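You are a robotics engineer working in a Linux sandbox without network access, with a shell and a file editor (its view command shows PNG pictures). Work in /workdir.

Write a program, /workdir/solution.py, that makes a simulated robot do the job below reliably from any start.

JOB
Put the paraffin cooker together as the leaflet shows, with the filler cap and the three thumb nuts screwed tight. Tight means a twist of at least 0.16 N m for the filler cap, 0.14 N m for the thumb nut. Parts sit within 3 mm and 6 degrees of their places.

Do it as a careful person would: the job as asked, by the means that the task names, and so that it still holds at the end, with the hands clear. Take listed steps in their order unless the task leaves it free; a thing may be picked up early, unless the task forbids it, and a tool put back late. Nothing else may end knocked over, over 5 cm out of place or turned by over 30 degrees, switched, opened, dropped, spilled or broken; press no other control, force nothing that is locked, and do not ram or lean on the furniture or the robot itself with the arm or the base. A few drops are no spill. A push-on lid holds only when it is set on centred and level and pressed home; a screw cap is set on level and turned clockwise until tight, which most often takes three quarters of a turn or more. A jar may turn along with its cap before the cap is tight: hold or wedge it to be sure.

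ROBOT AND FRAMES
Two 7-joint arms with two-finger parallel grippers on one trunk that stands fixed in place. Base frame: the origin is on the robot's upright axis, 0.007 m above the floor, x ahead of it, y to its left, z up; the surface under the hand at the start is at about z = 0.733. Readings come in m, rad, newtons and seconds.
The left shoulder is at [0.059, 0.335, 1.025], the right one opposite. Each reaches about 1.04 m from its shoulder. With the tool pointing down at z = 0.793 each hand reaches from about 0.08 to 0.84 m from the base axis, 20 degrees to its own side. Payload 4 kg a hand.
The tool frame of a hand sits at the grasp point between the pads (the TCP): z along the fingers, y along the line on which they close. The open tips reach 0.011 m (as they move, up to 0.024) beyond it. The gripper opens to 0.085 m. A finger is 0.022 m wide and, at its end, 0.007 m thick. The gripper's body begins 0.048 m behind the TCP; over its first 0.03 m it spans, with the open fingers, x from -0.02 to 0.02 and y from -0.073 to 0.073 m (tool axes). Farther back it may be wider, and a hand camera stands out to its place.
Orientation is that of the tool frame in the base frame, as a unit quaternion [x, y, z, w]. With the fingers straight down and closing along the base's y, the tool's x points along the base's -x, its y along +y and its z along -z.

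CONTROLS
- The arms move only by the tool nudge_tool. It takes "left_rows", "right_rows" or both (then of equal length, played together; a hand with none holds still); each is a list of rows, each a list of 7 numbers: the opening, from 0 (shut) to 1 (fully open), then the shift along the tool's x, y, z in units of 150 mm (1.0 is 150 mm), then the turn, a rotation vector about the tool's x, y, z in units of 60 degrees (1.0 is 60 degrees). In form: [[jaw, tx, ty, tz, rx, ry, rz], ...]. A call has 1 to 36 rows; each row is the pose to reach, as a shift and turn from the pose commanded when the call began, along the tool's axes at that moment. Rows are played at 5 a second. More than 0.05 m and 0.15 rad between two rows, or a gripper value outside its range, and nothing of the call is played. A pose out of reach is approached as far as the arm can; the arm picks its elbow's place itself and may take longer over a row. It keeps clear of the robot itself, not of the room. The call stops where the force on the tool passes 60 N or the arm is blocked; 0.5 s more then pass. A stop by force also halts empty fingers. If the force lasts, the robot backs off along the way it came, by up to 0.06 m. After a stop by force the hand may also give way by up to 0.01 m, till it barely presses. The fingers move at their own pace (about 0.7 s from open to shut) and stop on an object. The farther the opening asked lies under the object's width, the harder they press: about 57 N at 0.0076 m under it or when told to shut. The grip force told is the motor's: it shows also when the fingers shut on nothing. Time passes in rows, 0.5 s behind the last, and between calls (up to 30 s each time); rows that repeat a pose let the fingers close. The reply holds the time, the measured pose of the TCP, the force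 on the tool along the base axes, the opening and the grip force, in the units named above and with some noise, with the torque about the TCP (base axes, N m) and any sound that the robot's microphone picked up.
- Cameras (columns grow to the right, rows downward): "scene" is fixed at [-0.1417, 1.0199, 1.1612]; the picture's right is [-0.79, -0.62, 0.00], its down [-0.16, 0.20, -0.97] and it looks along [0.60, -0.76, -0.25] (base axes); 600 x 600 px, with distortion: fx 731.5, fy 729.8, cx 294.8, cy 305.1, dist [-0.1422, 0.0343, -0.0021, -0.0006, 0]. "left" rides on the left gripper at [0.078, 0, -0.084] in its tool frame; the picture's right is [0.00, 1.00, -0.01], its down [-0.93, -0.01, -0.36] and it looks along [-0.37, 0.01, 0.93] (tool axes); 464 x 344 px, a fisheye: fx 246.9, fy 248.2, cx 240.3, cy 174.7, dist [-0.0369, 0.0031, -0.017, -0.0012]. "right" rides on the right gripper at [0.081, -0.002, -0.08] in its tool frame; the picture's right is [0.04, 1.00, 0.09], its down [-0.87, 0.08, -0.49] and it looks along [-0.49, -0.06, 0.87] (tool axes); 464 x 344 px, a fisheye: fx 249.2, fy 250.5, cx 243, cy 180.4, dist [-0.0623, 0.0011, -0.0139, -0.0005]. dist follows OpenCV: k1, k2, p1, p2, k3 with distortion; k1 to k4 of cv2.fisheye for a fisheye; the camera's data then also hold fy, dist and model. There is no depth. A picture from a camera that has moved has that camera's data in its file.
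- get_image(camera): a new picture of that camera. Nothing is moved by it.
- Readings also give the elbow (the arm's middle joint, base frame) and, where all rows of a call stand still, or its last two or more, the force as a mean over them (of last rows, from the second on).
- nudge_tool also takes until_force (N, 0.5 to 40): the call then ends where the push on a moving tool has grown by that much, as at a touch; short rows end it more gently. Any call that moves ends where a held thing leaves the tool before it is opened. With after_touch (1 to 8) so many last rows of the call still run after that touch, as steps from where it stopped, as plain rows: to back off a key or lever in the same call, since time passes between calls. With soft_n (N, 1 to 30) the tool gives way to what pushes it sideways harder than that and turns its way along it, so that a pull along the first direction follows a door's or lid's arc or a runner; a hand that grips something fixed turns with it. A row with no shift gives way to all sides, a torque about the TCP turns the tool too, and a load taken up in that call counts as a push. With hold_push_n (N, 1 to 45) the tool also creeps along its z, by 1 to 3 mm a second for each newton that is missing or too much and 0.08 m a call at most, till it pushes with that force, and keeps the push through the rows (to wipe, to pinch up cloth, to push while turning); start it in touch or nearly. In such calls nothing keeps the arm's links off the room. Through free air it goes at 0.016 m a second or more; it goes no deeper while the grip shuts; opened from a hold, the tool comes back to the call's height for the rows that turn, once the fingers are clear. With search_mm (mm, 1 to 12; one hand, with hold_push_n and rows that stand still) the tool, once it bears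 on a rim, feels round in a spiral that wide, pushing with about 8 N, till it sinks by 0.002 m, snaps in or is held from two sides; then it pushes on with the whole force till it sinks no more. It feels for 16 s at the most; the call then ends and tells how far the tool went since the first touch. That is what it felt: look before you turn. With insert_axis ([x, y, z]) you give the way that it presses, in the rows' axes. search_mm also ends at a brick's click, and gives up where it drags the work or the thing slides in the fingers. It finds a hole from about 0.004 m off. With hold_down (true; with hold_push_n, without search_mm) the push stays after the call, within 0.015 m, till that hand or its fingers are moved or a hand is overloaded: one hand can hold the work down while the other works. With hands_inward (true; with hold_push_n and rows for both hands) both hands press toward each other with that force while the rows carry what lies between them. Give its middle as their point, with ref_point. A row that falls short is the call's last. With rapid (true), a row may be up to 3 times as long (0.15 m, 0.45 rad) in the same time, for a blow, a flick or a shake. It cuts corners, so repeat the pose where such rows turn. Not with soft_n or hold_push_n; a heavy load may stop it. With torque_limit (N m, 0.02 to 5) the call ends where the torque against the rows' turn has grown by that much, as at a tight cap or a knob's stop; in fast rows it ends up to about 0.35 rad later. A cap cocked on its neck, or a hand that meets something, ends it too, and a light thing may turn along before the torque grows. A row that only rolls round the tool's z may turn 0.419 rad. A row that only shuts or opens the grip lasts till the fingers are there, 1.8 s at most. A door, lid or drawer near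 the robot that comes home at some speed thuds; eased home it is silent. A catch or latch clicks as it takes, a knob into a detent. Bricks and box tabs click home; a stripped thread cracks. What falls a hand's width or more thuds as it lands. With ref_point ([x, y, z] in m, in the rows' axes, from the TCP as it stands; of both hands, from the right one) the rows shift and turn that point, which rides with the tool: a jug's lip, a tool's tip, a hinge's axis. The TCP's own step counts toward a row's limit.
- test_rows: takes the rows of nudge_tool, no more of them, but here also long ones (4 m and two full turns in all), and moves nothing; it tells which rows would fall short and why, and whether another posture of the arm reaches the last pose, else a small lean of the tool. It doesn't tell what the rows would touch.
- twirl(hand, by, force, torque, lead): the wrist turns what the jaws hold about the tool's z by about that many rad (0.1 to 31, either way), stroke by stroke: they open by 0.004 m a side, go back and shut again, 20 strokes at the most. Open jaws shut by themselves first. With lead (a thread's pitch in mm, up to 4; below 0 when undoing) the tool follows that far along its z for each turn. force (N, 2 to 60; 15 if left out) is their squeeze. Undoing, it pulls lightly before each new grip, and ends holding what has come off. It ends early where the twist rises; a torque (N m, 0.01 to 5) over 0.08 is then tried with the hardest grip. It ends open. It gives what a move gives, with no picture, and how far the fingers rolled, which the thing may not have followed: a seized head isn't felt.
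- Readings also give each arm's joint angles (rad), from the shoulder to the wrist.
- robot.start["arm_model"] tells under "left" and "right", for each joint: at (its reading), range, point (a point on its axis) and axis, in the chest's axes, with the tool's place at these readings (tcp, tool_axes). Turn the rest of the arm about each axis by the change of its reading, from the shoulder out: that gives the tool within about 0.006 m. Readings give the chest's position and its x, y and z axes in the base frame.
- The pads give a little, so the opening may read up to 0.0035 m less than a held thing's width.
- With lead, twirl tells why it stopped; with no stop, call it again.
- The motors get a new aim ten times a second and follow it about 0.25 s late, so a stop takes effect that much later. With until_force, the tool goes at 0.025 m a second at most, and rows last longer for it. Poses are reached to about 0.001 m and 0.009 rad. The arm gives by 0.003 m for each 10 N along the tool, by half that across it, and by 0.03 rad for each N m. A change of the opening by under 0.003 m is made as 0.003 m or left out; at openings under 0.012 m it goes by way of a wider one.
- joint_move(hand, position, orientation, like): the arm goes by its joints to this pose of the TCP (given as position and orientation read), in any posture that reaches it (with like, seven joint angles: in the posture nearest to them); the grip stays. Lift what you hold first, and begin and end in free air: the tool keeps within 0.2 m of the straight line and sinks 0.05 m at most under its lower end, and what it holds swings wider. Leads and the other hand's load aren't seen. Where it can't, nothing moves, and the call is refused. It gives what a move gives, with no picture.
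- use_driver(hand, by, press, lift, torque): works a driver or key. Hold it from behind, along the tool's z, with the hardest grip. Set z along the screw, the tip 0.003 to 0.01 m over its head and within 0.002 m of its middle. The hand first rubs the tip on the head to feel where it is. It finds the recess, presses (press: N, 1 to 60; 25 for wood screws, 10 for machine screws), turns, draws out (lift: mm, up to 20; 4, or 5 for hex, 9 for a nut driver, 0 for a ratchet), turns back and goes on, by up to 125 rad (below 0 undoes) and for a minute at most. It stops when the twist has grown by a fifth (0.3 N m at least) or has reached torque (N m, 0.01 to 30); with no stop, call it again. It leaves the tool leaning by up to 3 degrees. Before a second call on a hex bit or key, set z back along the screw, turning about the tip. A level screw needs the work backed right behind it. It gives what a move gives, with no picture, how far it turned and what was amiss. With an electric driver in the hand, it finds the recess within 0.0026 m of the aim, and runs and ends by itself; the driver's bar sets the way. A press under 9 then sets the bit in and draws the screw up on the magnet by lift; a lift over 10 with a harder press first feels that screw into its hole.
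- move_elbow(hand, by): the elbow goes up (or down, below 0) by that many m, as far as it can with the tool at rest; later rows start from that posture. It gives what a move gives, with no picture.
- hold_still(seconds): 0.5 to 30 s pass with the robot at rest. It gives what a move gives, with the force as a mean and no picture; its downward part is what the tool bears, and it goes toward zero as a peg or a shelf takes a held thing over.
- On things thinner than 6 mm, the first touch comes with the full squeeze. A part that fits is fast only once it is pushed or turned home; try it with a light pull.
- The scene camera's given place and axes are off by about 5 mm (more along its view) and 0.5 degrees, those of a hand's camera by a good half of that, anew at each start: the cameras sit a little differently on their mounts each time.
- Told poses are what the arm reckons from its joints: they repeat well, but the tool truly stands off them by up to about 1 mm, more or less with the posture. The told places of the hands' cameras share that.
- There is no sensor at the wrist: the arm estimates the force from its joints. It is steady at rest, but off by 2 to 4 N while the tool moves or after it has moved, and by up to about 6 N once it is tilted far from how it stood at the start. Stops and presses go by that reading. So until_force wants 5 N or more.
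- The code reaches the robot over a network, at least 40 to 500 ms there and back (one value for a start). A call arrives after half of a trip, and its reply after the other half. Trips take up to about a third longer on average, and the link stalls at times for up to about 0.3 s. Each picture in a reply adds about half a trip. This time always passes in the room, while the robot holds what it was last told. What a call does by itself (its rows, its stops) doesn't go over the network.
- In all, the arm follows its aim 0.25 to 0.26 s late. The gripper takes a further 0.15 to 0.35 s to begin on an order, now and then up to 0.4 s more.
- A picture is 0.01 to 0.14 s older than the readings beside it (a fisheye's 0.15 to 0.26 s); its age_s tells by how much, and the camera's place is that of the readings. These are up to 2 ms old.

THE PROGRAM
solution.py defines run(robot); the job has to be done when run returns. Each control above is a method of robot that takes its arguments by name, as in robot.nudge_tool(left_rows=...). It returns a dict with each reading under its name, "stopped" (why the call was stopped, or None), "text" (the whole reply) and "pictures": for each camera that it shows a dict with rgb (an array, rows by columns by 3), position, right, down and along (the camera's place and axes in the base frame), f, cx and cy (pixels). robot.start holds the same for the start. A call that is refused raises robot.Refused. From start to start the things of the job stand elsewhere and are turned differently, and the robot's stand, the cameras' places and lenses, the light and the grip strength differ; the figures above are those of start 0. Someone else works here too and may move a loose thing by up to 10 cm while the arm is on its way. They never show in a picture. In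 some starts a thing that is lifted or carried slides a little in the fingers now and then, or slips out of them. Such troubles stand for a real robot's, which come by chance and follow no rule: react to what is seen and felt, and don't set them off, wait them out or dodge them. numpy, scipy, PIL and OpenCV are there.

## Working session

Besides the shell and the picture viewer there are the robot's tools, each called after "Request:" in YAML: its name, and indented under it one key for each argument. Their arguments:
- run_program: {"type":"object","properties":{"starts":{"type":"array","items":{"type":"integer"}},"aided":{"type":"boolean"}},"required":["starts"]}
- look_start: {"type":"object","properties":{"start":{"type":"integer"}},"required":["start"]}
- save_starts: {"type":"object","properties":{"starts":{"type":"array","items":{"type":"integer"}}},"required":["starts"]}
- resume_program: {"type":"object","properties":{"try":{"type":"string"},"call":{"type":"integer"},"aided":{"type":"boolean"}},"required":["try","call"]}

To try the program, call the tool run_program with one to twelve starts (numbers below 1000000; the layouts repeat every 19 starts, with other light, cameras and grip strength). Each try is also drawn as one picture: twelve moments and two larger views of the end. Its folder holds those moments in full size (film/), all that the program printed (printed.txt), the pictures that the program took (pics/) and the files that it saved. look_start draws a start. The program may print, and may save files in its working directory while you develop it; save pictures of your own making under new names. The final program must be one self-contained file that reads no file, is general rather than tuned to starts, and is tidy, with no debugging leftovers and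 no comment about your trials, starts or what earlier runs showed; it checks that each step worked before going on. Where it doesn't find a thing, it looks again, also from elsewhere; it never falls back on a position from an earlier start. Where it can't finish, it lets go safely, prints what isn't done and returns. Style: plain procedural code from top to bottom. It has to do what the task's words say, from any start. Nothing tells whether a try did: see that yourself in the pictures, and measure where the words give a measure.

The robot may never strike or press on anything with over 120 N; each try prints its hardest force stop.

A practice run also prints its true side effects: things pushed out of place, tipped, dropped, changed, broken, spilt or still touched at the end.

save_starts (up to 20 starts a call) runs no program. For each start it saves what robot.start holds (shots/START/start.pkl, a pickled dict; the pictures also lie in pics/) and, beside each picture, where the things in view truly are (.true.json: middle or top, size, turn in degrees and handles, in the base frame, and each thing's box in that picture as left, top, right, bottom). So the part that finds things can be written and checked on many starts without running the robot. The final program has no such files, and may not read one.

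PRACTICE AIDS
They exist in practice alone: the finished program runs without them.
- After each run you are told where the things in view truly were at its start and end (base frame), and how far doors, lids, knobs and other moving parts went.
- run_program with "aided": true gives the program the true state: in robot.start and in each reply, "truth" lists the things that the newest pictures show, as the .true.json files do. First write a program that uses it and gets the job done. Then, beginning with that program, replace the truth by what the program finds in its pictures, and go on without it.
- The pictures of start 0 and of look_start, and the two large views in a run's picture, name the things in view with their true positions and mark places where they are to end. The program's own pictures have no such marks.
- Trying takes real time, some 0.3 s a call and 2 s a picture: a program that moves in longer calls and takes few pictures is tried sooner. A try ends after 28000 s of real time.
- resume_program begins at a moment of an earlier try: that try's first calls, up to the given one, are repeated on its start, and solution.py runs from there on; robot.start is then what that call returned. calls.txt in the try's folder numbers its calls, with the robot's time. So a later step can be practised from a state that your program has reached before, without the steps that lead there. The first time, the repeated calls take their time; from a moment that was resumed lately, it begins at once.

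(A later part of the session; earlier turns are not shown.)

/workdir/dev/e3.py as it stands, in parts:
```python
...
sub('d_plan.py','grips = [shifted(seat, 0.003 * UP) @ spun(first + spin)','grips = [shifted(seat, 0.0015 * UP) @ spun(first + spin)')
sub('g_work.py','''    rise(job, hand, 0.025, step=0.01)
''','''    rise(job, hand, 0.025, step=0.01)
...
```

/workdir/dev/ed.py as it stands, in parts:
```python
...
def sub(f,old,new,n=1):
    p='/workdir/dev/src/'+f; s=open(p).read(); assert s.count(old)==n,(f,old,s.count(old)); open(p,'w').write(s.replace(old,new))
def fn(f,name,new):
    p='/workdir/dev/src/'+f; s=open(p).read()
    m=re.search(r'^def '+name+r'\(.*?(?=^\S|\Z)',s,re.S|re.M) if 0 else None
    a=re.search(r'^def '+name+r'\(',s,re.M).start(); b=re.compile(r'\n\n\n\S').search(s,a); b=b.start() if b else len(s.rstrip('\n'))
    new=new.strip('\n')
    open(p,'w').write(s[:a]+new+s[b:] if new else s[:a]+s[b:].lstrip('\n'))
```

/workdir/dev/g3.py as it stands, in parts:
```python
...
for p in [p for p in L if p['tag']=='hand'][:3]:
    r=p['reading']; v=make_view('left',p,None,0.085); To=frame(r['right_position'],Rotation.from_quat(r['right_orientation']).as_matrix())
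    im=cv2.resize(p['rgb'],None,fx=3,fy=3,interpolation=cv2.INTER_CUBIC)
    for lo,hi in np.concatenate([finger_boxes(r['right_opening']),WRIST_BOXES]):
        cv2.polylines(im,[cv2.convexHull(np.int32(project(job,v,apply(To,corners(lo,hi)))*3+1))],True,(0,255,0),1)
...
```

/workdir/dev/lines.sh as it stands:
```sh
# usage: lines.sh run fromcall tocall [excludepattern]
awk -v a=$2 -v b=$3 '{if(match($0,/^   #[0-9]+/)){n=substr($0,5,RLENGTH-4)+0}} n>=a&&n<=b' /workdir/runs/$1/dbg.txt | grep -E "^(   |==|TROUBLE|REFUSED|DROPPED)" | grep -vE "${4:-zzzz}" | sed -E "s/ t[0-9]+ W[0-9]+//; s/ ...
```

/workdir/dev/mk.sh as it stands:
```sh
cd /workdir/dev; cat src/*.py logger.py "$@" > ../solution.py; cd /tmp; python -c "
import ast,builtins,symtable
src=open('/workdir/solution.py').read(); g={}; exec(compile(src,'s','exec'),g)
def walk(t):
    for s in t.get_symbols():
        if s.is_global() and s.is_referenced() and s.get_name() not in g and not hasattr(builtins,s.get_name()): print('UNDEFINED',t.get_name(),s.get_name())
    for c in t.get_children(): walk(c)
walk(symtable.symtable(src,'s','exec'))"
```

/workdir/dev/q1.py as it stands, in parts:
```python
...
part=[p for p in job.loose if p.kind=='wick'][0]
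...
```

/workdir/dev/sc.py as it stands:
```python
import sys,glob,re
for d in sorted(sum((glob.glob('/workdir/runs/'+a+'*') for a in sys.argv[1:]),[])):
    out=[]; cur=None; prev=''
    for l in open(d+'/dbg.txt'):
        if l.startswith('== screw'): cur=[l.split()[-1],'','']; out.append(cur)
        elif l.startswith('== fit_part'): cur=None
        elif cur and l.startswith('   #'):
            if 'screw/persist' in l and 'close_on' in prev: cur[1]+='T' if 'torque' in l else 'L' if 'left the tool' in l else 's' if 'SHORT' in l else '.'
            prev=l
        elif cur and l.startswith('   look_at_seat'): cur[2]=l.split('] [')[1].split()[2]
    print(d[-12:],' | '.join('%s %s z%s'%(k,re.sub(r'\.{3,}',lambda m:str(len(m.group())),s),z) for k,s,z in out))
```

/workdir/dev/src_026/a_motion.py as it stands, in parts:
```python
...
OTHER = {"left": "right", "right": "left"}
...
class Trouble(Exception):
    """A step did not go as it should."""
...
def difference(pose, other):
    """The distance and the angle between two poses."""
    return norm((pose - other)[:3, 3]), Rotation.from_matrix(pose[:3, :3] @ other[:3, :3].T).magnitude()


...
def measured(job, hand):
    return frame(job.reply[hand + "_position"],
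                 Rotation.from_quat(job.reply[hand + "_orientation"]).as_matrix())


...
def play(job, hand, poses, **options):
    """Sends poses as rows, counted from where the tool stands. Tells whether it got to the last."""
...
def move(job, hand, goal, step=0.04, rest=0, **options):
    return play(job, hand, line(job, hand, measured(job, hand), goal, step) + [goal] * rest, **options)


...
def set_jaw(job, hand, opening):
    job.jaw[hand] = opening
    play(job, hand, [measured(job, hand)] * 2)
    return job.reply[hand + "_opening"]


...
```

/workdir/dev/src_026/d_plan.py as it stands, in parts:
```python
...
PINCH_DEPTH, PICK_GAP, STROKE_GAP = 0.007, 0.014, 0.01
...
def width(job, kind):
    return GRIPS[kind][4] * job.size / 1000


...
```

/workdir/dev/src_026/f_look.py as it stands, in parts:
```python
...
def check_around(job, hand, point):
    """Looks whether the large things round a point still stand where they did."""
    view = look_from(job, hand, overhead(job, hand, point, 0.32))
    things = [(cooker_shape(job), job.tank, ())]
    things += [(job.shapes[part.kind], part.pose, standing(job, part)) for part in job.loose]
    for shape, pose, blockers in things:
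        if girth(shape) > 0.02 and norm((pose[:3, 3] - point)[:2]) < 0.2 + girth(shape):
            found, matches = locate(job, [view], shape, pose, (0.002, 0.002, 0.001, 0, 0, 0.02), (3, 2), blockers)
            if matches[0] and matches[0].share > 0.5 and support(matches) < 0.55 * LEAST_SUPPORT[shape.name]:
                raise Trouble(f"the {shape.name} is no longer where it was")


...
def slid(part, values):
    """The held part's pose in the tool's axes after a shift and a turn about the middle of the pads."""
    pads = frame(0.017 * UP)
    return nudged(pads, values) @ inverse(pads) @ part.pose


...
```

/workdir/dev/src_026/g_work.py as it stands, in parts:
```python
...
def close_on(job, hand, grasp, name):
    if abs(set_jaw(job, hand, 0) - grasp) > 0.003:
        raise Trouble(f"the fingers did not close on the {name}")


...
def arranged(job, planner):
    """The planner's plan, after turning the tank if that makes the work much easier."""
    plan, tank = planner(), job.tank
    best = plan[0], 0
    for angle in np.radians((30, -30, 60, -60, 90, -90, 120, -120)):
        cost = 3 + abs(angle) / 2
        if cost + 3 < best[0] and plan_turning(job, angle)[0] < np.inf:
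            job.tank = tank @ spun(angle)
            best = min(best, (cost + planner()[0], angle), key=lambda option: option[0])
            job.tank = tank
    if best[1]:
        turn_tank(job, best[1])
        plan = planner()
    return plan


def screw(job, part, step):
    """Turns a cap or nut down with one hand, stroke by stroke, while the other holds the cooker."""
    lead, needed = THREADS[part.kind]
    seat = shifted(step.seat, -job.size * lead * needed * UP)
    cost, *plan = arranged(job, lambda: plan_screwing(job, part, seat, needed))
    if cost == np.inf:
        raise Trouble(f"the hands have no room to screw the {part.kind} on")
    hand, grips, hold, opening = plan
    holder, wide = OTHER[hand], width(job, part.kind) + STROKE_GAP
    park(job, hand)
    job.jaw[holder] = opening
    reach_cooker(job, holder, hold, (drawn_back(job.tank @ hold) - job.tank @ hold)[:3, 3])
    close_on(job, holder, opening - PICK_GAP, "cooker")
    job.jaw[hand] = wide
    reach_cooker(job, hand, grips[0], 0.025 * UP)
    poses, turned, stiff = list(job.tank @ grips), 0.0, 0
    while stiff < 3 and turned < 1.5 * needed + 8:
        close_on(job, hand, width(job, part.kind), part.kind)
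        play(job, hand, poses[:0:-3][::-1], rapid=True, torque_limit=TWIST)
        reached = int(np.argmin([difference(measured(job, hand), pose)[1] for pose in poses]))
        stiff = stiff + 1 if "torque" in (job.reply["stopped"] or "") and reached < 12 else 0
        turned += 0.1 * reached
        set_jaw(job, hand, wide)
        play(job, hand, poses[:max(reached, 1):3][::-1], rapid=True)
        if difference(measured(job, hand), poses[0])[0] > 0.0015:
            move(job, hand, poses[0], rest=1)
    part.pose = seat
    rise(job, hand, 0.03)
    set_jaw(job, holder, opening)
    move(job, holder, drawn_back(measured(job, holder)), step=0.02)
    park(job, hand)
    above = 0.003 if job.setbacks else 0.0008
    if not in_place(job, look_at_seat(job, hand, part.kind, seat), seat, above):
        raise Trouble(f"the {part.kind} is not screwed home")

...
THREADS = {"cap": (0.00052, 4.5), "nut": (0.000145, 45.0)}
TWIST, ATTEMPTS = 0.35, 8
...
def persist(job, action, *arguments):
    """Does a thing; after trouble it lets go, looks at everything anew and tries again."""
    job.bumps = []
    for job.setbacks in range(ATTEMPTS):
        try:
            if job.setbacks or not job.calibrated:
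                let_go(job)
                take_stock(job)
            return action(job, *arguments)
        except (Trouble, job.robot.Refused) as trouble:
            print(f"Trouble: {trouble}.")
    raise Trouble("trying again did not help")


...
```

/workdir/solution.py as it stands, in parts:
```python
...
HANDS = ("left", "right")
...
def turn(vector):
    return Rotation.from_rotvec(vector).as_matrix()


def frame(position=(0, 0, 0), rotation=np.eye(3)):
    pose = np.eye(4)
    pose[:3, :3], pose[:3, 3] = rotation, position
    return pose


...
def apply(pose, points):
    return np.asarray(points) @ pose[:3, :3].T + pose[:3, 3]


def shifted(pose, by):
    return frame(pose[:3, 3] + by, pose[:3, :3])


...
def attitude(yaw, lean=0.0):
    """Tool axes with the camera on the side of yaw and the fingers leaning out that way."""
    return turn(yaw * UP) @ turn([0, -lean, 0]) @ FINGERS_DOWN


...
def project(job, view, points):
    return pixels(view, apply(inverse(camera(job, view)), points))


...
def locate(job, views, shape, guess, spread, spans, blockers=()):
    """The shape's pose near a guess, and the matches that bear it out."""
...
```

```bash
cd /workdir/dev; python - <<'E'
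from ed import *
sub('g_work.py','''    poses, turned, stiff = list(job.tank @ grips), 0.0, 0
    while stiff < 3 and turned < 1.5 * needed + 8:
        close_on(job, hand, width(job, part.kind), part.kind)
        play(job, hand, poses[:0:-3][::-1], rapid=True, torque_limit=TWIST)
        reached = int(np.argmin([difference(measured(job, hand), pose)[1] for pose in poses]))
        stiff = stiff + 1 if "torque" in (job.reply["stopped"] or "") and reached < 12 else 0
        turned += 0.1 * reached
        set_jaw(job, hand, wide)
        play(job, hand, poses[:max(reached, 1):3][::-1], rapid=True)
        if difference(measured(job, hand), poses[0])[0] > 0.0015:
            move(job, hand, poses[0], rest=1)
''','''    tighten(job, hand, part.kind, list(job.tank @ grips))
''')
sub('g_work.py','''    holder, wide = OTHER[hand], width(job, part.kind) + STROKE_GAP
''','''    holder = OTHER[hand]
''')
sub('g_work.py','''    job.jaw[hand] = wide
''','''    job.jaw[hand] = width(job, part.kind) + STROKE_GAP
''')
sub('g_work.py','''def screw(job, part, step):
    """Turns a cap or nut down with one hand, stroke by stroke, while the other holds the cooker."""''','''def tighten(job, hand, kind, poses):
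    """Turns through the poses, stroke by stroke, till three strokes in a row end early at the full twist.

    If that takes too long it goes on slowly: a hand that lags can brush a nut back on its return.
    """
    needed, turned, stiff = THREADS[kind][1] + 8, 0.0, 0
    for _ in range(100):
        stride = 1 if job.setbacks or turned > needed else 3
        close_on(job, hand, width(job, kind), kind)
        play(job, hand, poses[:0:-stride][::-1], rapid=True, torque_limit=TWIST)
        reached = int(np.argmin([difference(measured(job, hand), pose)[1] for pose in poses]))
        stiff = stiff + 1 if "torque" in (job.reply["stopped"] or "") and reached < 4 * stride + 3 else 0
        turned += 0.1 * reached
        set_jaw(job, hand, width(job, kind) + STROKE_GAP)
        play(job, hand, poses[:max(reached, 1):stride][::-1], rapid=True)
        if difference(measured(job, hand), poses[0])[0] > 0.0015:
            move(job, hand, poses[0], rest=1)
        if stiff == 3:
            return
        if turned > 2 * needed:
            break
    raise Trouble(f"the {kind} does not get tight")


def screw(job, part, step):
    """Turns a cap or nut down with one hand while the other holds the cooker."""'''.replace('reached < 4 * stride + 3','reached < 12'))
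sub('g_work.py','''    """The planner's plan, after turning the tank if that makes the work much easier."""
    plan, tank = planner(), job.tank
    best = plan[0], 0
''','''    """The planner's plan, after turning the tank if that makes the work much easier or if it keeps failing."""
    plan, tank = planner(), job.tank
    best = plan[0] + 4 * (job.setbacks in (3, 5)), 0
''')
E
cat t_res.py
```

```text
_RUN,_CALL,_STEPS='021_start132',528,1
@_wrap('new_job')
def _j2(g,robot):
    job=g(robot); d=_pk.loads(_pk.load(open('/workdir/runs/%s/log.pkl'%_RUN,'rb'))[1]['states'][_CALL]); vars(job).update(d); job.shapes=make_shapes(job.size); CALLS[0]=_CALL; return job
def assemble(job):
    for step in make_steps(job)[job.done:][:_STEPS]:
        if len(job.fitted)==job.done: persist(job, fit_part, step)
        if step.kind in THREADS: persist(job, screw, job.fitted[-1], step)
        job.done += 1
ATTEMPTS=4
_wrap('run')(_guard)
```

```bash
cd /workdir/dev; sed -i "1s/.*/_RUN,_CALL,_STEPS='026_start156',1165,1/" t_res.py; sh mk.sh t_res.py; sed -n '1164,1166p' /workdir/runs/026_start156/calls.txt; grep -E "^   #116[45] " /workdir/runs/026_start156/dbg.txt | cut -c1-80; grep -c REFUSED /workdir/runs/026_start156/dbg.txt; grep -E "^   #116[0-8] " /workdir/runs/026_start156/dbg.txt | cut -c1-60
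```

```text
1164 2646.8 s nudge_tool
1165 2647.1 s get_image
1166 2654.3 s nudge_tool
   #1164 travel/look_from l t2647 W4960 p [0.603, 0.0599, 0.9557] F [1.5, -0.2, 
0
   #1160 set_jaw/release l t2636 W4953 p [0.6164, 0.0536, 0.
   #1161 travel/look_at_seat l t2638 W4955 p [0.6164, 0.0529
   #1162 travel/look_from l t2642 W4957 p [0.6036, 0.061, 0.
   #1164 travel/look_from l t2647 W4960 p [0.603, 0.0599, 0.
   #1166 travel/reach_cooker l t2654 W4968 p [0.7214, 0.2397
   #1168 reach_cooker/screw l t2657 W4971 p [0.7212, 0.2398,
```

Request:
resume_program:
  try: "026_start156"
  call: 1165
  aided: true

```text
start 156: the program ran to its end; ended at 3657 s after 361 calls; force stops 0; side effects: none; picture: runs/027_start156/film.png
truly, at the start (base frame, m): paraffin cooker tank middle [0.708, 0.06, 0.817], turned -89.0 degrees; wick middle [0.704, -0.244, 0.752], turned 96.0 degrees; wick middle [0.65, -0.21, 0.752], turned 118.0 degrees; wick middle [0.488, 0.129, 0.752], turned -73.0 degrees; wick middle [0.687, -0.067, 0.752], turned 72.0 degrees; wick middle [0.631, -0.119, 0.752], turned -18.0 degrees; wick middle [0.634, -0.274, 0.752], turned 98.0 degrees; narrow burner sleeve middle [0.537, 0.029, 0.773], turned 96.0 degrees; wide burner sleeve middle [0.818, -0.163, 0.773], turned 127.0 degrees; cooker chimney middle [0.826, -0.392, 0.774], turned -137.0 degrees; flame spreader middle [0.703, -0.356, 0.744], turned -143.0 degrees; pot stand middle [0.648, 0.466, 0.746], turned -156.0 degrees; spacer middle [0.5, 0.408, 0.788], turned -129.0 degrees; spacer middle [0.5, 0.371, 0.788], turned -33.0 degrees; spacer middle [0.509, 0.316, 0.788], turned -118.0 degrees; filler cap middle [0.684, -0.162, 0.739], turned -59.0 degrees
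truly, at the end (base frame, m): paraffin cooker tank middle [0.702, 0.072, 0.817], turned -11.0 degrees; wick middle [0.74, 0.065, 0.815], turned 14.0 degrees; wick middle [0.678, 0.043, 0.815], turned -45.0 degrees; narrow burner sleeve middle [0.702, 0.073, 0.833], turned 115.0 degrees; wide burner sleeve middle [0.703, 0.073, 0.833], turned 147.0 degrees; cooker chimney middle [0.702, 0.073, 0.835], turned -116.0 degrees; flame spreader middle [0.702, 0.073, 0.879], turned -165.0 degrees; pot stand middle [0.699, 0.071, 0.895], turned 109.0 degrees; spacer middle [0.619, 0.044, 0.836], turned -132.0 degrees; spacer middle [0.719, 0.159, 0.836], turned 179.0 degrees; spacer middle [0.768, 0.015, 0.836], turned 140.0 degrees; filler cap middle [0.686, -0.012, 0.8], turned -122.0 degrees; thumb nut middle [0.62, 0.044, 0.896], turned 61.0 degrees; thumb nut middle [0.719, 0.158, 0.896], turned 154.0 degrees; thumb nut middle [0.769, 0.015, 0.896], turned 76.0 degrees
Trouble: the nut does not get tight.
```

```bash
cd /workdir/dev; python sc.py 027; grep -E "close_on r" /workdir/runs/027_start156/dbg.txt | sed -E 's/.* w 0.0([0-9]+) .*/\1/' | tr '\n' ' '; echo; sh lines.sh 027_start156 1290 1298 | cut -c1-200; grep -E "^   #1(4[0-9]+) " /workdir/runs/027_start156/dbg.txt | grep -m6 -E "reach_cooker/screw r|screw/|tighten" | sed -E "s/ t[0-9]+ W[0-9]+//" | cut -c1-150; grep -m3 -A7 -E "tighten/screw.*SHORT *$" /workdir/runs/027_start156/dbg.txt | grep "chest axes" | cut -c60-200
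```

```text
027_start156 nut  z | nut  z-0.3
224 232 224 216 228 22 224 232 232 232 232 224 228 232 228 232 232 232 216 228 232 22 232 224 232 232 228 228 22 216 232 232 228 232 232 232 232 232 228 228 224 224 232 232 216 232 224 228 228 232 228 
 #1290 set_jaw/close_on r p [0.618,0.0505,0.9202] F [0.6,-0.2,2.2] w 0.0232 e [ 0.2 -0.5 -0.5] 
 #1291 tighten/screw r p [0.6162,0.0515,0.9198] F [3.0,-6.6,-0.7] w 0.0232 e [ 1.5 -3.6 -0.7] 
 #1292 set_jaw/tighten r p [0.6168,0.0506,0.92] F [-0.9,-1.7,0.0] w 0.0328 e [ 0.6 -0.9 0.2] 
 #1293 tighten/screw r p [0.6148,0.0561,0.9212] F [0.2,-2.6,1.8] w 0.0328 e [-2.8 5. 0.7] 
 #1294 tighten/screw r p [0.6181,0.0507,0.9203] F [-0.5,-1.9,1.5] w 0.0328 e [ 0.5 -0.4 -0.2] 
 #1295 set_jaw/close_on r p [0.618,0.0508,0.9204] F [-0.4,-2.2,1.4] w 0.0232 e [-0.1 0.1 0.1] 
 #1296 tighten/screw r p [0.617,0.0519,0.92] F [0.7,-8.7,-1.2] w 0.0232 e [ 2.3 -3.2 -0.5] 
 #1297 set_jaw/tighten r p [0.6173,0.051,0.9201] F [-1.8,-3.6,-1.2] w 0.0324 e [ 0.3 -0.9 0.1] 
 #1298 tighten/screw r p [0.6147,0.0553,0.9212] F [-0.5,-2.8,0.7] w 0.0324 e [-2.9 4.2 0.7] 
   #1482 reach_cooker/screw r p [0.6178, 0.0469, 0.946] F [-1.1, -1.9, 0.1] Tz -0.11 w 0.0328 e [ 0.3 -0.2  0.6]  
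   #1484 reach_cooker/screw r p [0.6178, 0.0467, 0.9197] F [-1.0, -3.4, -1.3] Tz 0.06 w 0.0328 e [-0.  -0.5 -0.4]  
   #1486 tighten/screw r p [0.6153, 0.0499, 0.9194] F [0.1, -6.3, -1.4] Tz 0.07 w 0.0216 e [ 0.3 -1.5 -0.7]  
   #1487 set_jaw/tighten r p [0.6146, 0.0516, 0.9195] F [-1.0, -2.2, -0.1] Tz 0.04 w 0.0336 e [-0.7  1.7  0.1]  
   #1488 tighten/screw r p [0.6175, 0.0469, 0.9201] F [-2.8, -2.1, 0.5] Tz -0.1 w 0.0336 e [-0.3 -0.3  0. ]  
   #1490 tighten/screw r p [0.616, 0.0494, 0.9196] F [1.2, -5.0, -0.5] Tz 0.07 w 0.0232 e [ 1.  -2.  -0.5]  
 0.0, 1.0]] [0.293, 1.147, -1.063, 0.658, 0.789, 1.552, 1.058] [-5.1 5.6 -0.9 0.2 0.1 0.2]
0.0001, 0.0, 1.0]] [0.304, 1.152, -1.068, 0.634, 0.801, 1.571, 1.07] [-3.8 5.0 0.3 -0.2 0.2 0.5]
.0]] [0.291, 1.15, -1.089, 0.658, 0.808, 1.559, 1.056] [-5.7 6.0 1.1 0.3 0.2 0.5]
```

```bash
cd /workdir/dev; python - <<'E'
from ed import *
fn('g_work.py','tighten','''def tighten(job, hand, kind, poses):
    """Turns through the poses, stroke by stroke, till three strokes in a row end early at the full twist.

    A hand that strays on its return can brush the thread back, so then the strokes are made shorter.
    """
    turned, stiff = 0.0, 0
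    while stiff < 3:
        if turned > 1.5 * THREADS[kind][1] + 14:
            raise Trouble(f"the {kind} does not get tight")
        close_on(job, hand, width(job, kind), kind)
        play(job, hand, poses[:0:-3][::-1], rapid=True, torque_limit=TWIST)
        reached = max(int(np.argmin([difference(measured(job, hand), pose)[1] for pose in poses])), 1)
        stiff = stiff + 1 if "torque" in (job.reply["stopped"] or "") and reached < 12 else 0
        turned += 0.1 * reached
        set_jaw(job, hand, width(job, kind) + STROKE_GAP)
        play(job, hand, poses[:reached:3][::-1], rapid=True)
        astray = difference(measured(job, hand), poses[0])[0]
        if astray > 0.0025 and len(poses) > 14:
            poses = poses[2:-2]
        if astray > 0.0015:
            move(job, hand, poses[0], rest=1)
''')
sub('g_work.py','''        except (Trouble, job.robot.Refused) as trouble:''','''        except (Trouble, ValueError, job.robot.Refused) as trouble:''')
E
cat src/*.py > /tmp/final.py; awk 'length>120{print FILENAME":"FNR": "$0}' src/*.py; python -m pyflakes /tmp/final.py 2>&1 | head; python - <<'E'
import ast,re
s=open('/tmp/final.py').read(); t=ast.parse(s)
names=[n.name for n in t.body if isinstance(n,(ast.FunctionDef,ast.ClassDef))]+[x.id for n in t.body if isinstance(n,ast.Assign) for x in ast.walk(n.targets[0]) if isinstance(x,ast.Name)]
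print('unused',[n for n in names if len(re.findall(r'\b'+n+r'\b',s))<2]); print('dups',[n for n in set(names) if names.count(n)>1])
E
grep -n "#" /tmp/final.py; sed -n '/^def screw/,/^# ---/p' /tmp/final.py
```

```text
src/d_plan.py:175:         plans.append((cost[i, j] / 3 + 0.05 / room[1] + 0.2 / length, HANDS[i], firsts[j], shifted(firsts[j], length * way)))
src/d_plan.py:310:     handles = {"tubes": "narrow sleeve" not in fitted, "cap": "wick" in fitted and angle < 0, "stand": "stand" in fitted}
src/e_find.py:207:         cv2.fillConvexPoly(outside, cv2.convexHull(np.int32(project(job, view, apply(part.pose, shape.skin)).round())), 0)
src/f_look.py:157:     """A pose with the camera this far above and aside of the point, as nearly as the arm can, and the point in sight."""
src/f_look.py:213:         values, matches = fit(job, [(view, shape)], lambda v, *_: back @ slid(part, start + v), spread, (7, 5, 3, 2, 1.5))
src/g_work.py:112:         pose, matches = locate(job, views, shape, guess, (0.002, 0.002, 0.003, 0.03, 0.03, 0.01), (6, 4, 3, 2, 1.5), blockers)
python3.13: No module named pyflakes
unused []
dups []
23:# ---------------------------------------------------------------- geometry
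85:# ---------------------------------------------------------------- moving
207:# ---------------------------------------------------------------- pictures
278:# ---------------------------------------------------------------- outlines
424:# ---------------------------------------------------------------- shapes
452:# Each part as a stack of tubes: outer radius, inner radius, foot and top, in mm at nominal size.
466:# The peg strip, and the wick rack flat or on its side: half the length and width, the height, and that of the pegs.
606:# ---------------------------------------------------------------- planning
608:# Where each part is pinched, in mm: off its axis along x and y, the tips' height when it stands and when it lies,
609:# its width there, and how much wider the fingers open to let it go.
927:# ---------------------------------------------------------------- finding things
1216:# ---------------------------------------------------------------- looking
1218:# Rows of camera stations over the table: x, height and lean.
1479:# ---------------------------------------------------------------- handling parts
1698:# ---------------------------------------------------------------- the job
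1700:# In the leaflet's order: the part, its places on the tank, and the heights of its seat and of the way in (mm).
1705:# The lead (m a radian) and the turn (rad) that about takes a thread home.
def screw(job, part, step):
    """Turns a cap or nut down with one hand while the other holds the cooker."""
    lead, needed = THREADS[part.kind]
    seat = shifted(step.seat, -job.size * lead * needed * UP)
    cost, *plan = arranged(job, lambda: plan_screwing(job, part, seat, needed))
    if cost == np.inf:
        raise Trouble(f"the hands have no room to screw the {part.kind} on")
    hand, grips, hold, opening = plan
    holder = OTHER[hand]
    park(job, hand)
    job.jaw[holder] = opening
    reach_cooker(job, holder, hold, (drawn_back(job.tank @ hold) - job.tank @ hold)[:3, 3])
    close_on(job, holder, opening - PICK_GAP, "cooker")
    job.jaw[hand] = width(job, part.kind) + STROKE_GAP
    reach_cooker(job, hand, grips[0], 0.025 * UP)
    tighten(job, hand, part.kind, list(job.tank @ grips))
    part.pose = seat
    rise(job, hand, 0.03)
    set_jaw(job, holder, opening)
    move(job, holder, drawn_back(measured(job, holder)), step=0.02)
    park(job, hand)
    above = 0.003 if job.setbacks else 0.0008
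    if not in_place(job, look_at_seat(job, hand, part.kind, seat), seat, above):
        raise Trouble(f"the {part.kind} is not screwed home")


# ---------------------------------------------------------------- the job
```

```bash
cd /workdir/dev; python - <<'E'
from ed import *
sub('d_plan.py','''        plans.append((cost[i, j] / 3 + 0.05 / room[1] + 0.2 / length, HANDS[i], firsts[j], shifted(firsts[j], length * way)))
''','''        total = cost[i, j] / 3 + 0.05 / room[1] + 0.2 / length
        plans.append((total, HANDS[i], firsts[j], shifted(firsts[j], length * way)))
''')
sub('d_plan.py','''"cap": "wick" in fitted and angle < 0, "stand": "stand" in fitted}''','''"cap": "wick" in fitted and angle < 0,
               "stand": "stand" in fitted}''')
sub('e_find.py','''        cv2.fillConvexPoly(outside, cv2.convexHull(np.int32(project(job, view, apply(part.pose, shape.skin)).round())), 0)
''','''        hull = cv2.convexHull(np.int32(project(job, view, apply(part.pose, shape.skin)).round()))
        cv2.fillConvexPoly(outside, hull, 0)
''')
sub('f_look.py','''"""A pose with the camera this far above and aside of the point, as nearly as the arm can, and the point in sight."""''','''"""A pose from which the camera sees the point from this far above and aside, as nearly as the arm can."""''')
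sub('f_look.py','''lambda v, *_: back @ slid(part, start + v), spread, (7, 5, 3, 2, 1.5))''','''lambda v, *_: back @ slid(part, start + v),
                              spread, (7, 5, 3, 2, 1.5))''')
sub('g_work.py','''(0.002, 0.002, 0.003, 0.03, 0.03, 0.01), (6, 4, 3, 2, 1.5), blockers)''','''(0.002, 0.002, 0.003, 0.03, 0.03, 0.01),
                               (6, 4, 3, 2, 1.5), blockers)''')
E
cp -r src src_028; cat src/*.py > /workdir/solution.py; cd /workdir; python - <<'E'
import symtable,builtins,importlib.util,numpy as np
from types import SimpleNamespace as NS
s=open('solution.py').read(); g={}; exec(compile(s,'solution.py','exec'),g)
def walk(t):
    for x in t.get_symbols():
        if x.is_global() and x.is_referenced() and x.get_name() not in g and not hasattr(builtins,x.get_name()): print('undefined',t.get_name(),x.get_name())
        if t.get_type()=='function' and x.is_local() and not x.is_referenced() and x.get_name()[0] not in '_.' and not any(x.get_name() in c.get_identifiers() for c in t.get_children()): print('unused',t.get_name(),x.get_name())
    for c in t.get_children(): walk(c)
walk(symtable.symtable(s,'s','exec'))
# dry test of tighten with a stand-in robot
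globals().update({k:v for k,v in g.items() if k[0]!='_'})
poses=[frame((.6,0,.9),attitude(1.5-0.1*i,0.15)) for i in range(27)]
class R:
    pose=poses[0]; n=0
    def rep(s,stop=None,w=.0226): return {'right_position':s.pose[:3,3],'right_orientation':Rotation.from_matrix(s.pose[:3,:3]).as_quat(),'right_opening':w,'stopped':stop}
    def nudge_tool(s,right_rows,**k):
        r=np.array(right_rows[-1]); stop=None
        if 'torque_limit' in k:
            s.n+=1
            if s.n>6: return s.rep('torque grew')
        s.pose=s.pose@frame(r[1:4]*.15,turn(r[4:]*np.pi/3))
        if k=={'rapid':True} and s.n<5: s.pose=shifted(s.pose,(.003,0,0))
        return s.rep()
r=R(); job=NS(robot=r,reply=r.rep(),size=1,jaw={},held={'right':None},shoulder={'right':np.array([.06,-.33,1.02])})
tighten(job,'right','nut',poses); print('strokes',r.n)
E
wc -l solution.py; grep -nE "open\(|pickle|dbg|import " solution.py
```

```text
unused swing x
unused swing y
unused swing yaw
unused borne_out job
unused borne_out shape
unused borne_out pose
unused borne_out blockers
unused fit job
unused fit place
unused fit blockers
unused fit shape
unused locate shape
unused around radius
unused stand_shape along
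unused holder_shape pegs
unused cooker_shape but
unused obstacles but
unused costs rise
unused costs hand
unused releases stance
unused grips_on lean
unused grips_on side
unused grips_on floor
unused grips_on pad
unused plan_push walls
unused plan_push pads
unused plan_push behind
unused plan_push aside
unused genexpr share
unused route points
unused plan_stroke first
unused plan_stroke lean
unused plan_turning base
unused standing but
unused bare_spots views
unused survey x
unused survey above
unused survey lean
unused round_about over
unused examine base
unused search_parts maps
unused take_stock hand
unused check_around found
unused lower above
unused make_steps unit
unused free skin
strokes 9
1851 solution.py
2:from types import SimpleNamespace
4:import cv2
5:import numpy as np
6:from scipy.spatial import KDTree
7:from scipy.spatial.transform import Rotation
```

```bash
cd /workdir/dev; python - <<'E'
from ed import *
sub('f_look.py','found, matches = locate(job, [view], shape, pose, (0.002, 0.002, 0.001, 0, 0, 0.02), (3, 2), blockers)','matches = locate(job, [view], shape, pose, (0.002, 0.002, 0.001, 0, 0, 0.02), (3, 2), blockers)[1]')
E
rm -rf src_028; cp -r src src_028; cat src/*.py > /workdir/solution.py; python -c "exec(open('/workdir/solution.py').read()); print(run)"; md5sum /workdir/solution.py
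```

```text
<function run at 0x7f593ad79440>
fc48743155eb5a65e01840e950e24de4  /workdir/solution.py
```

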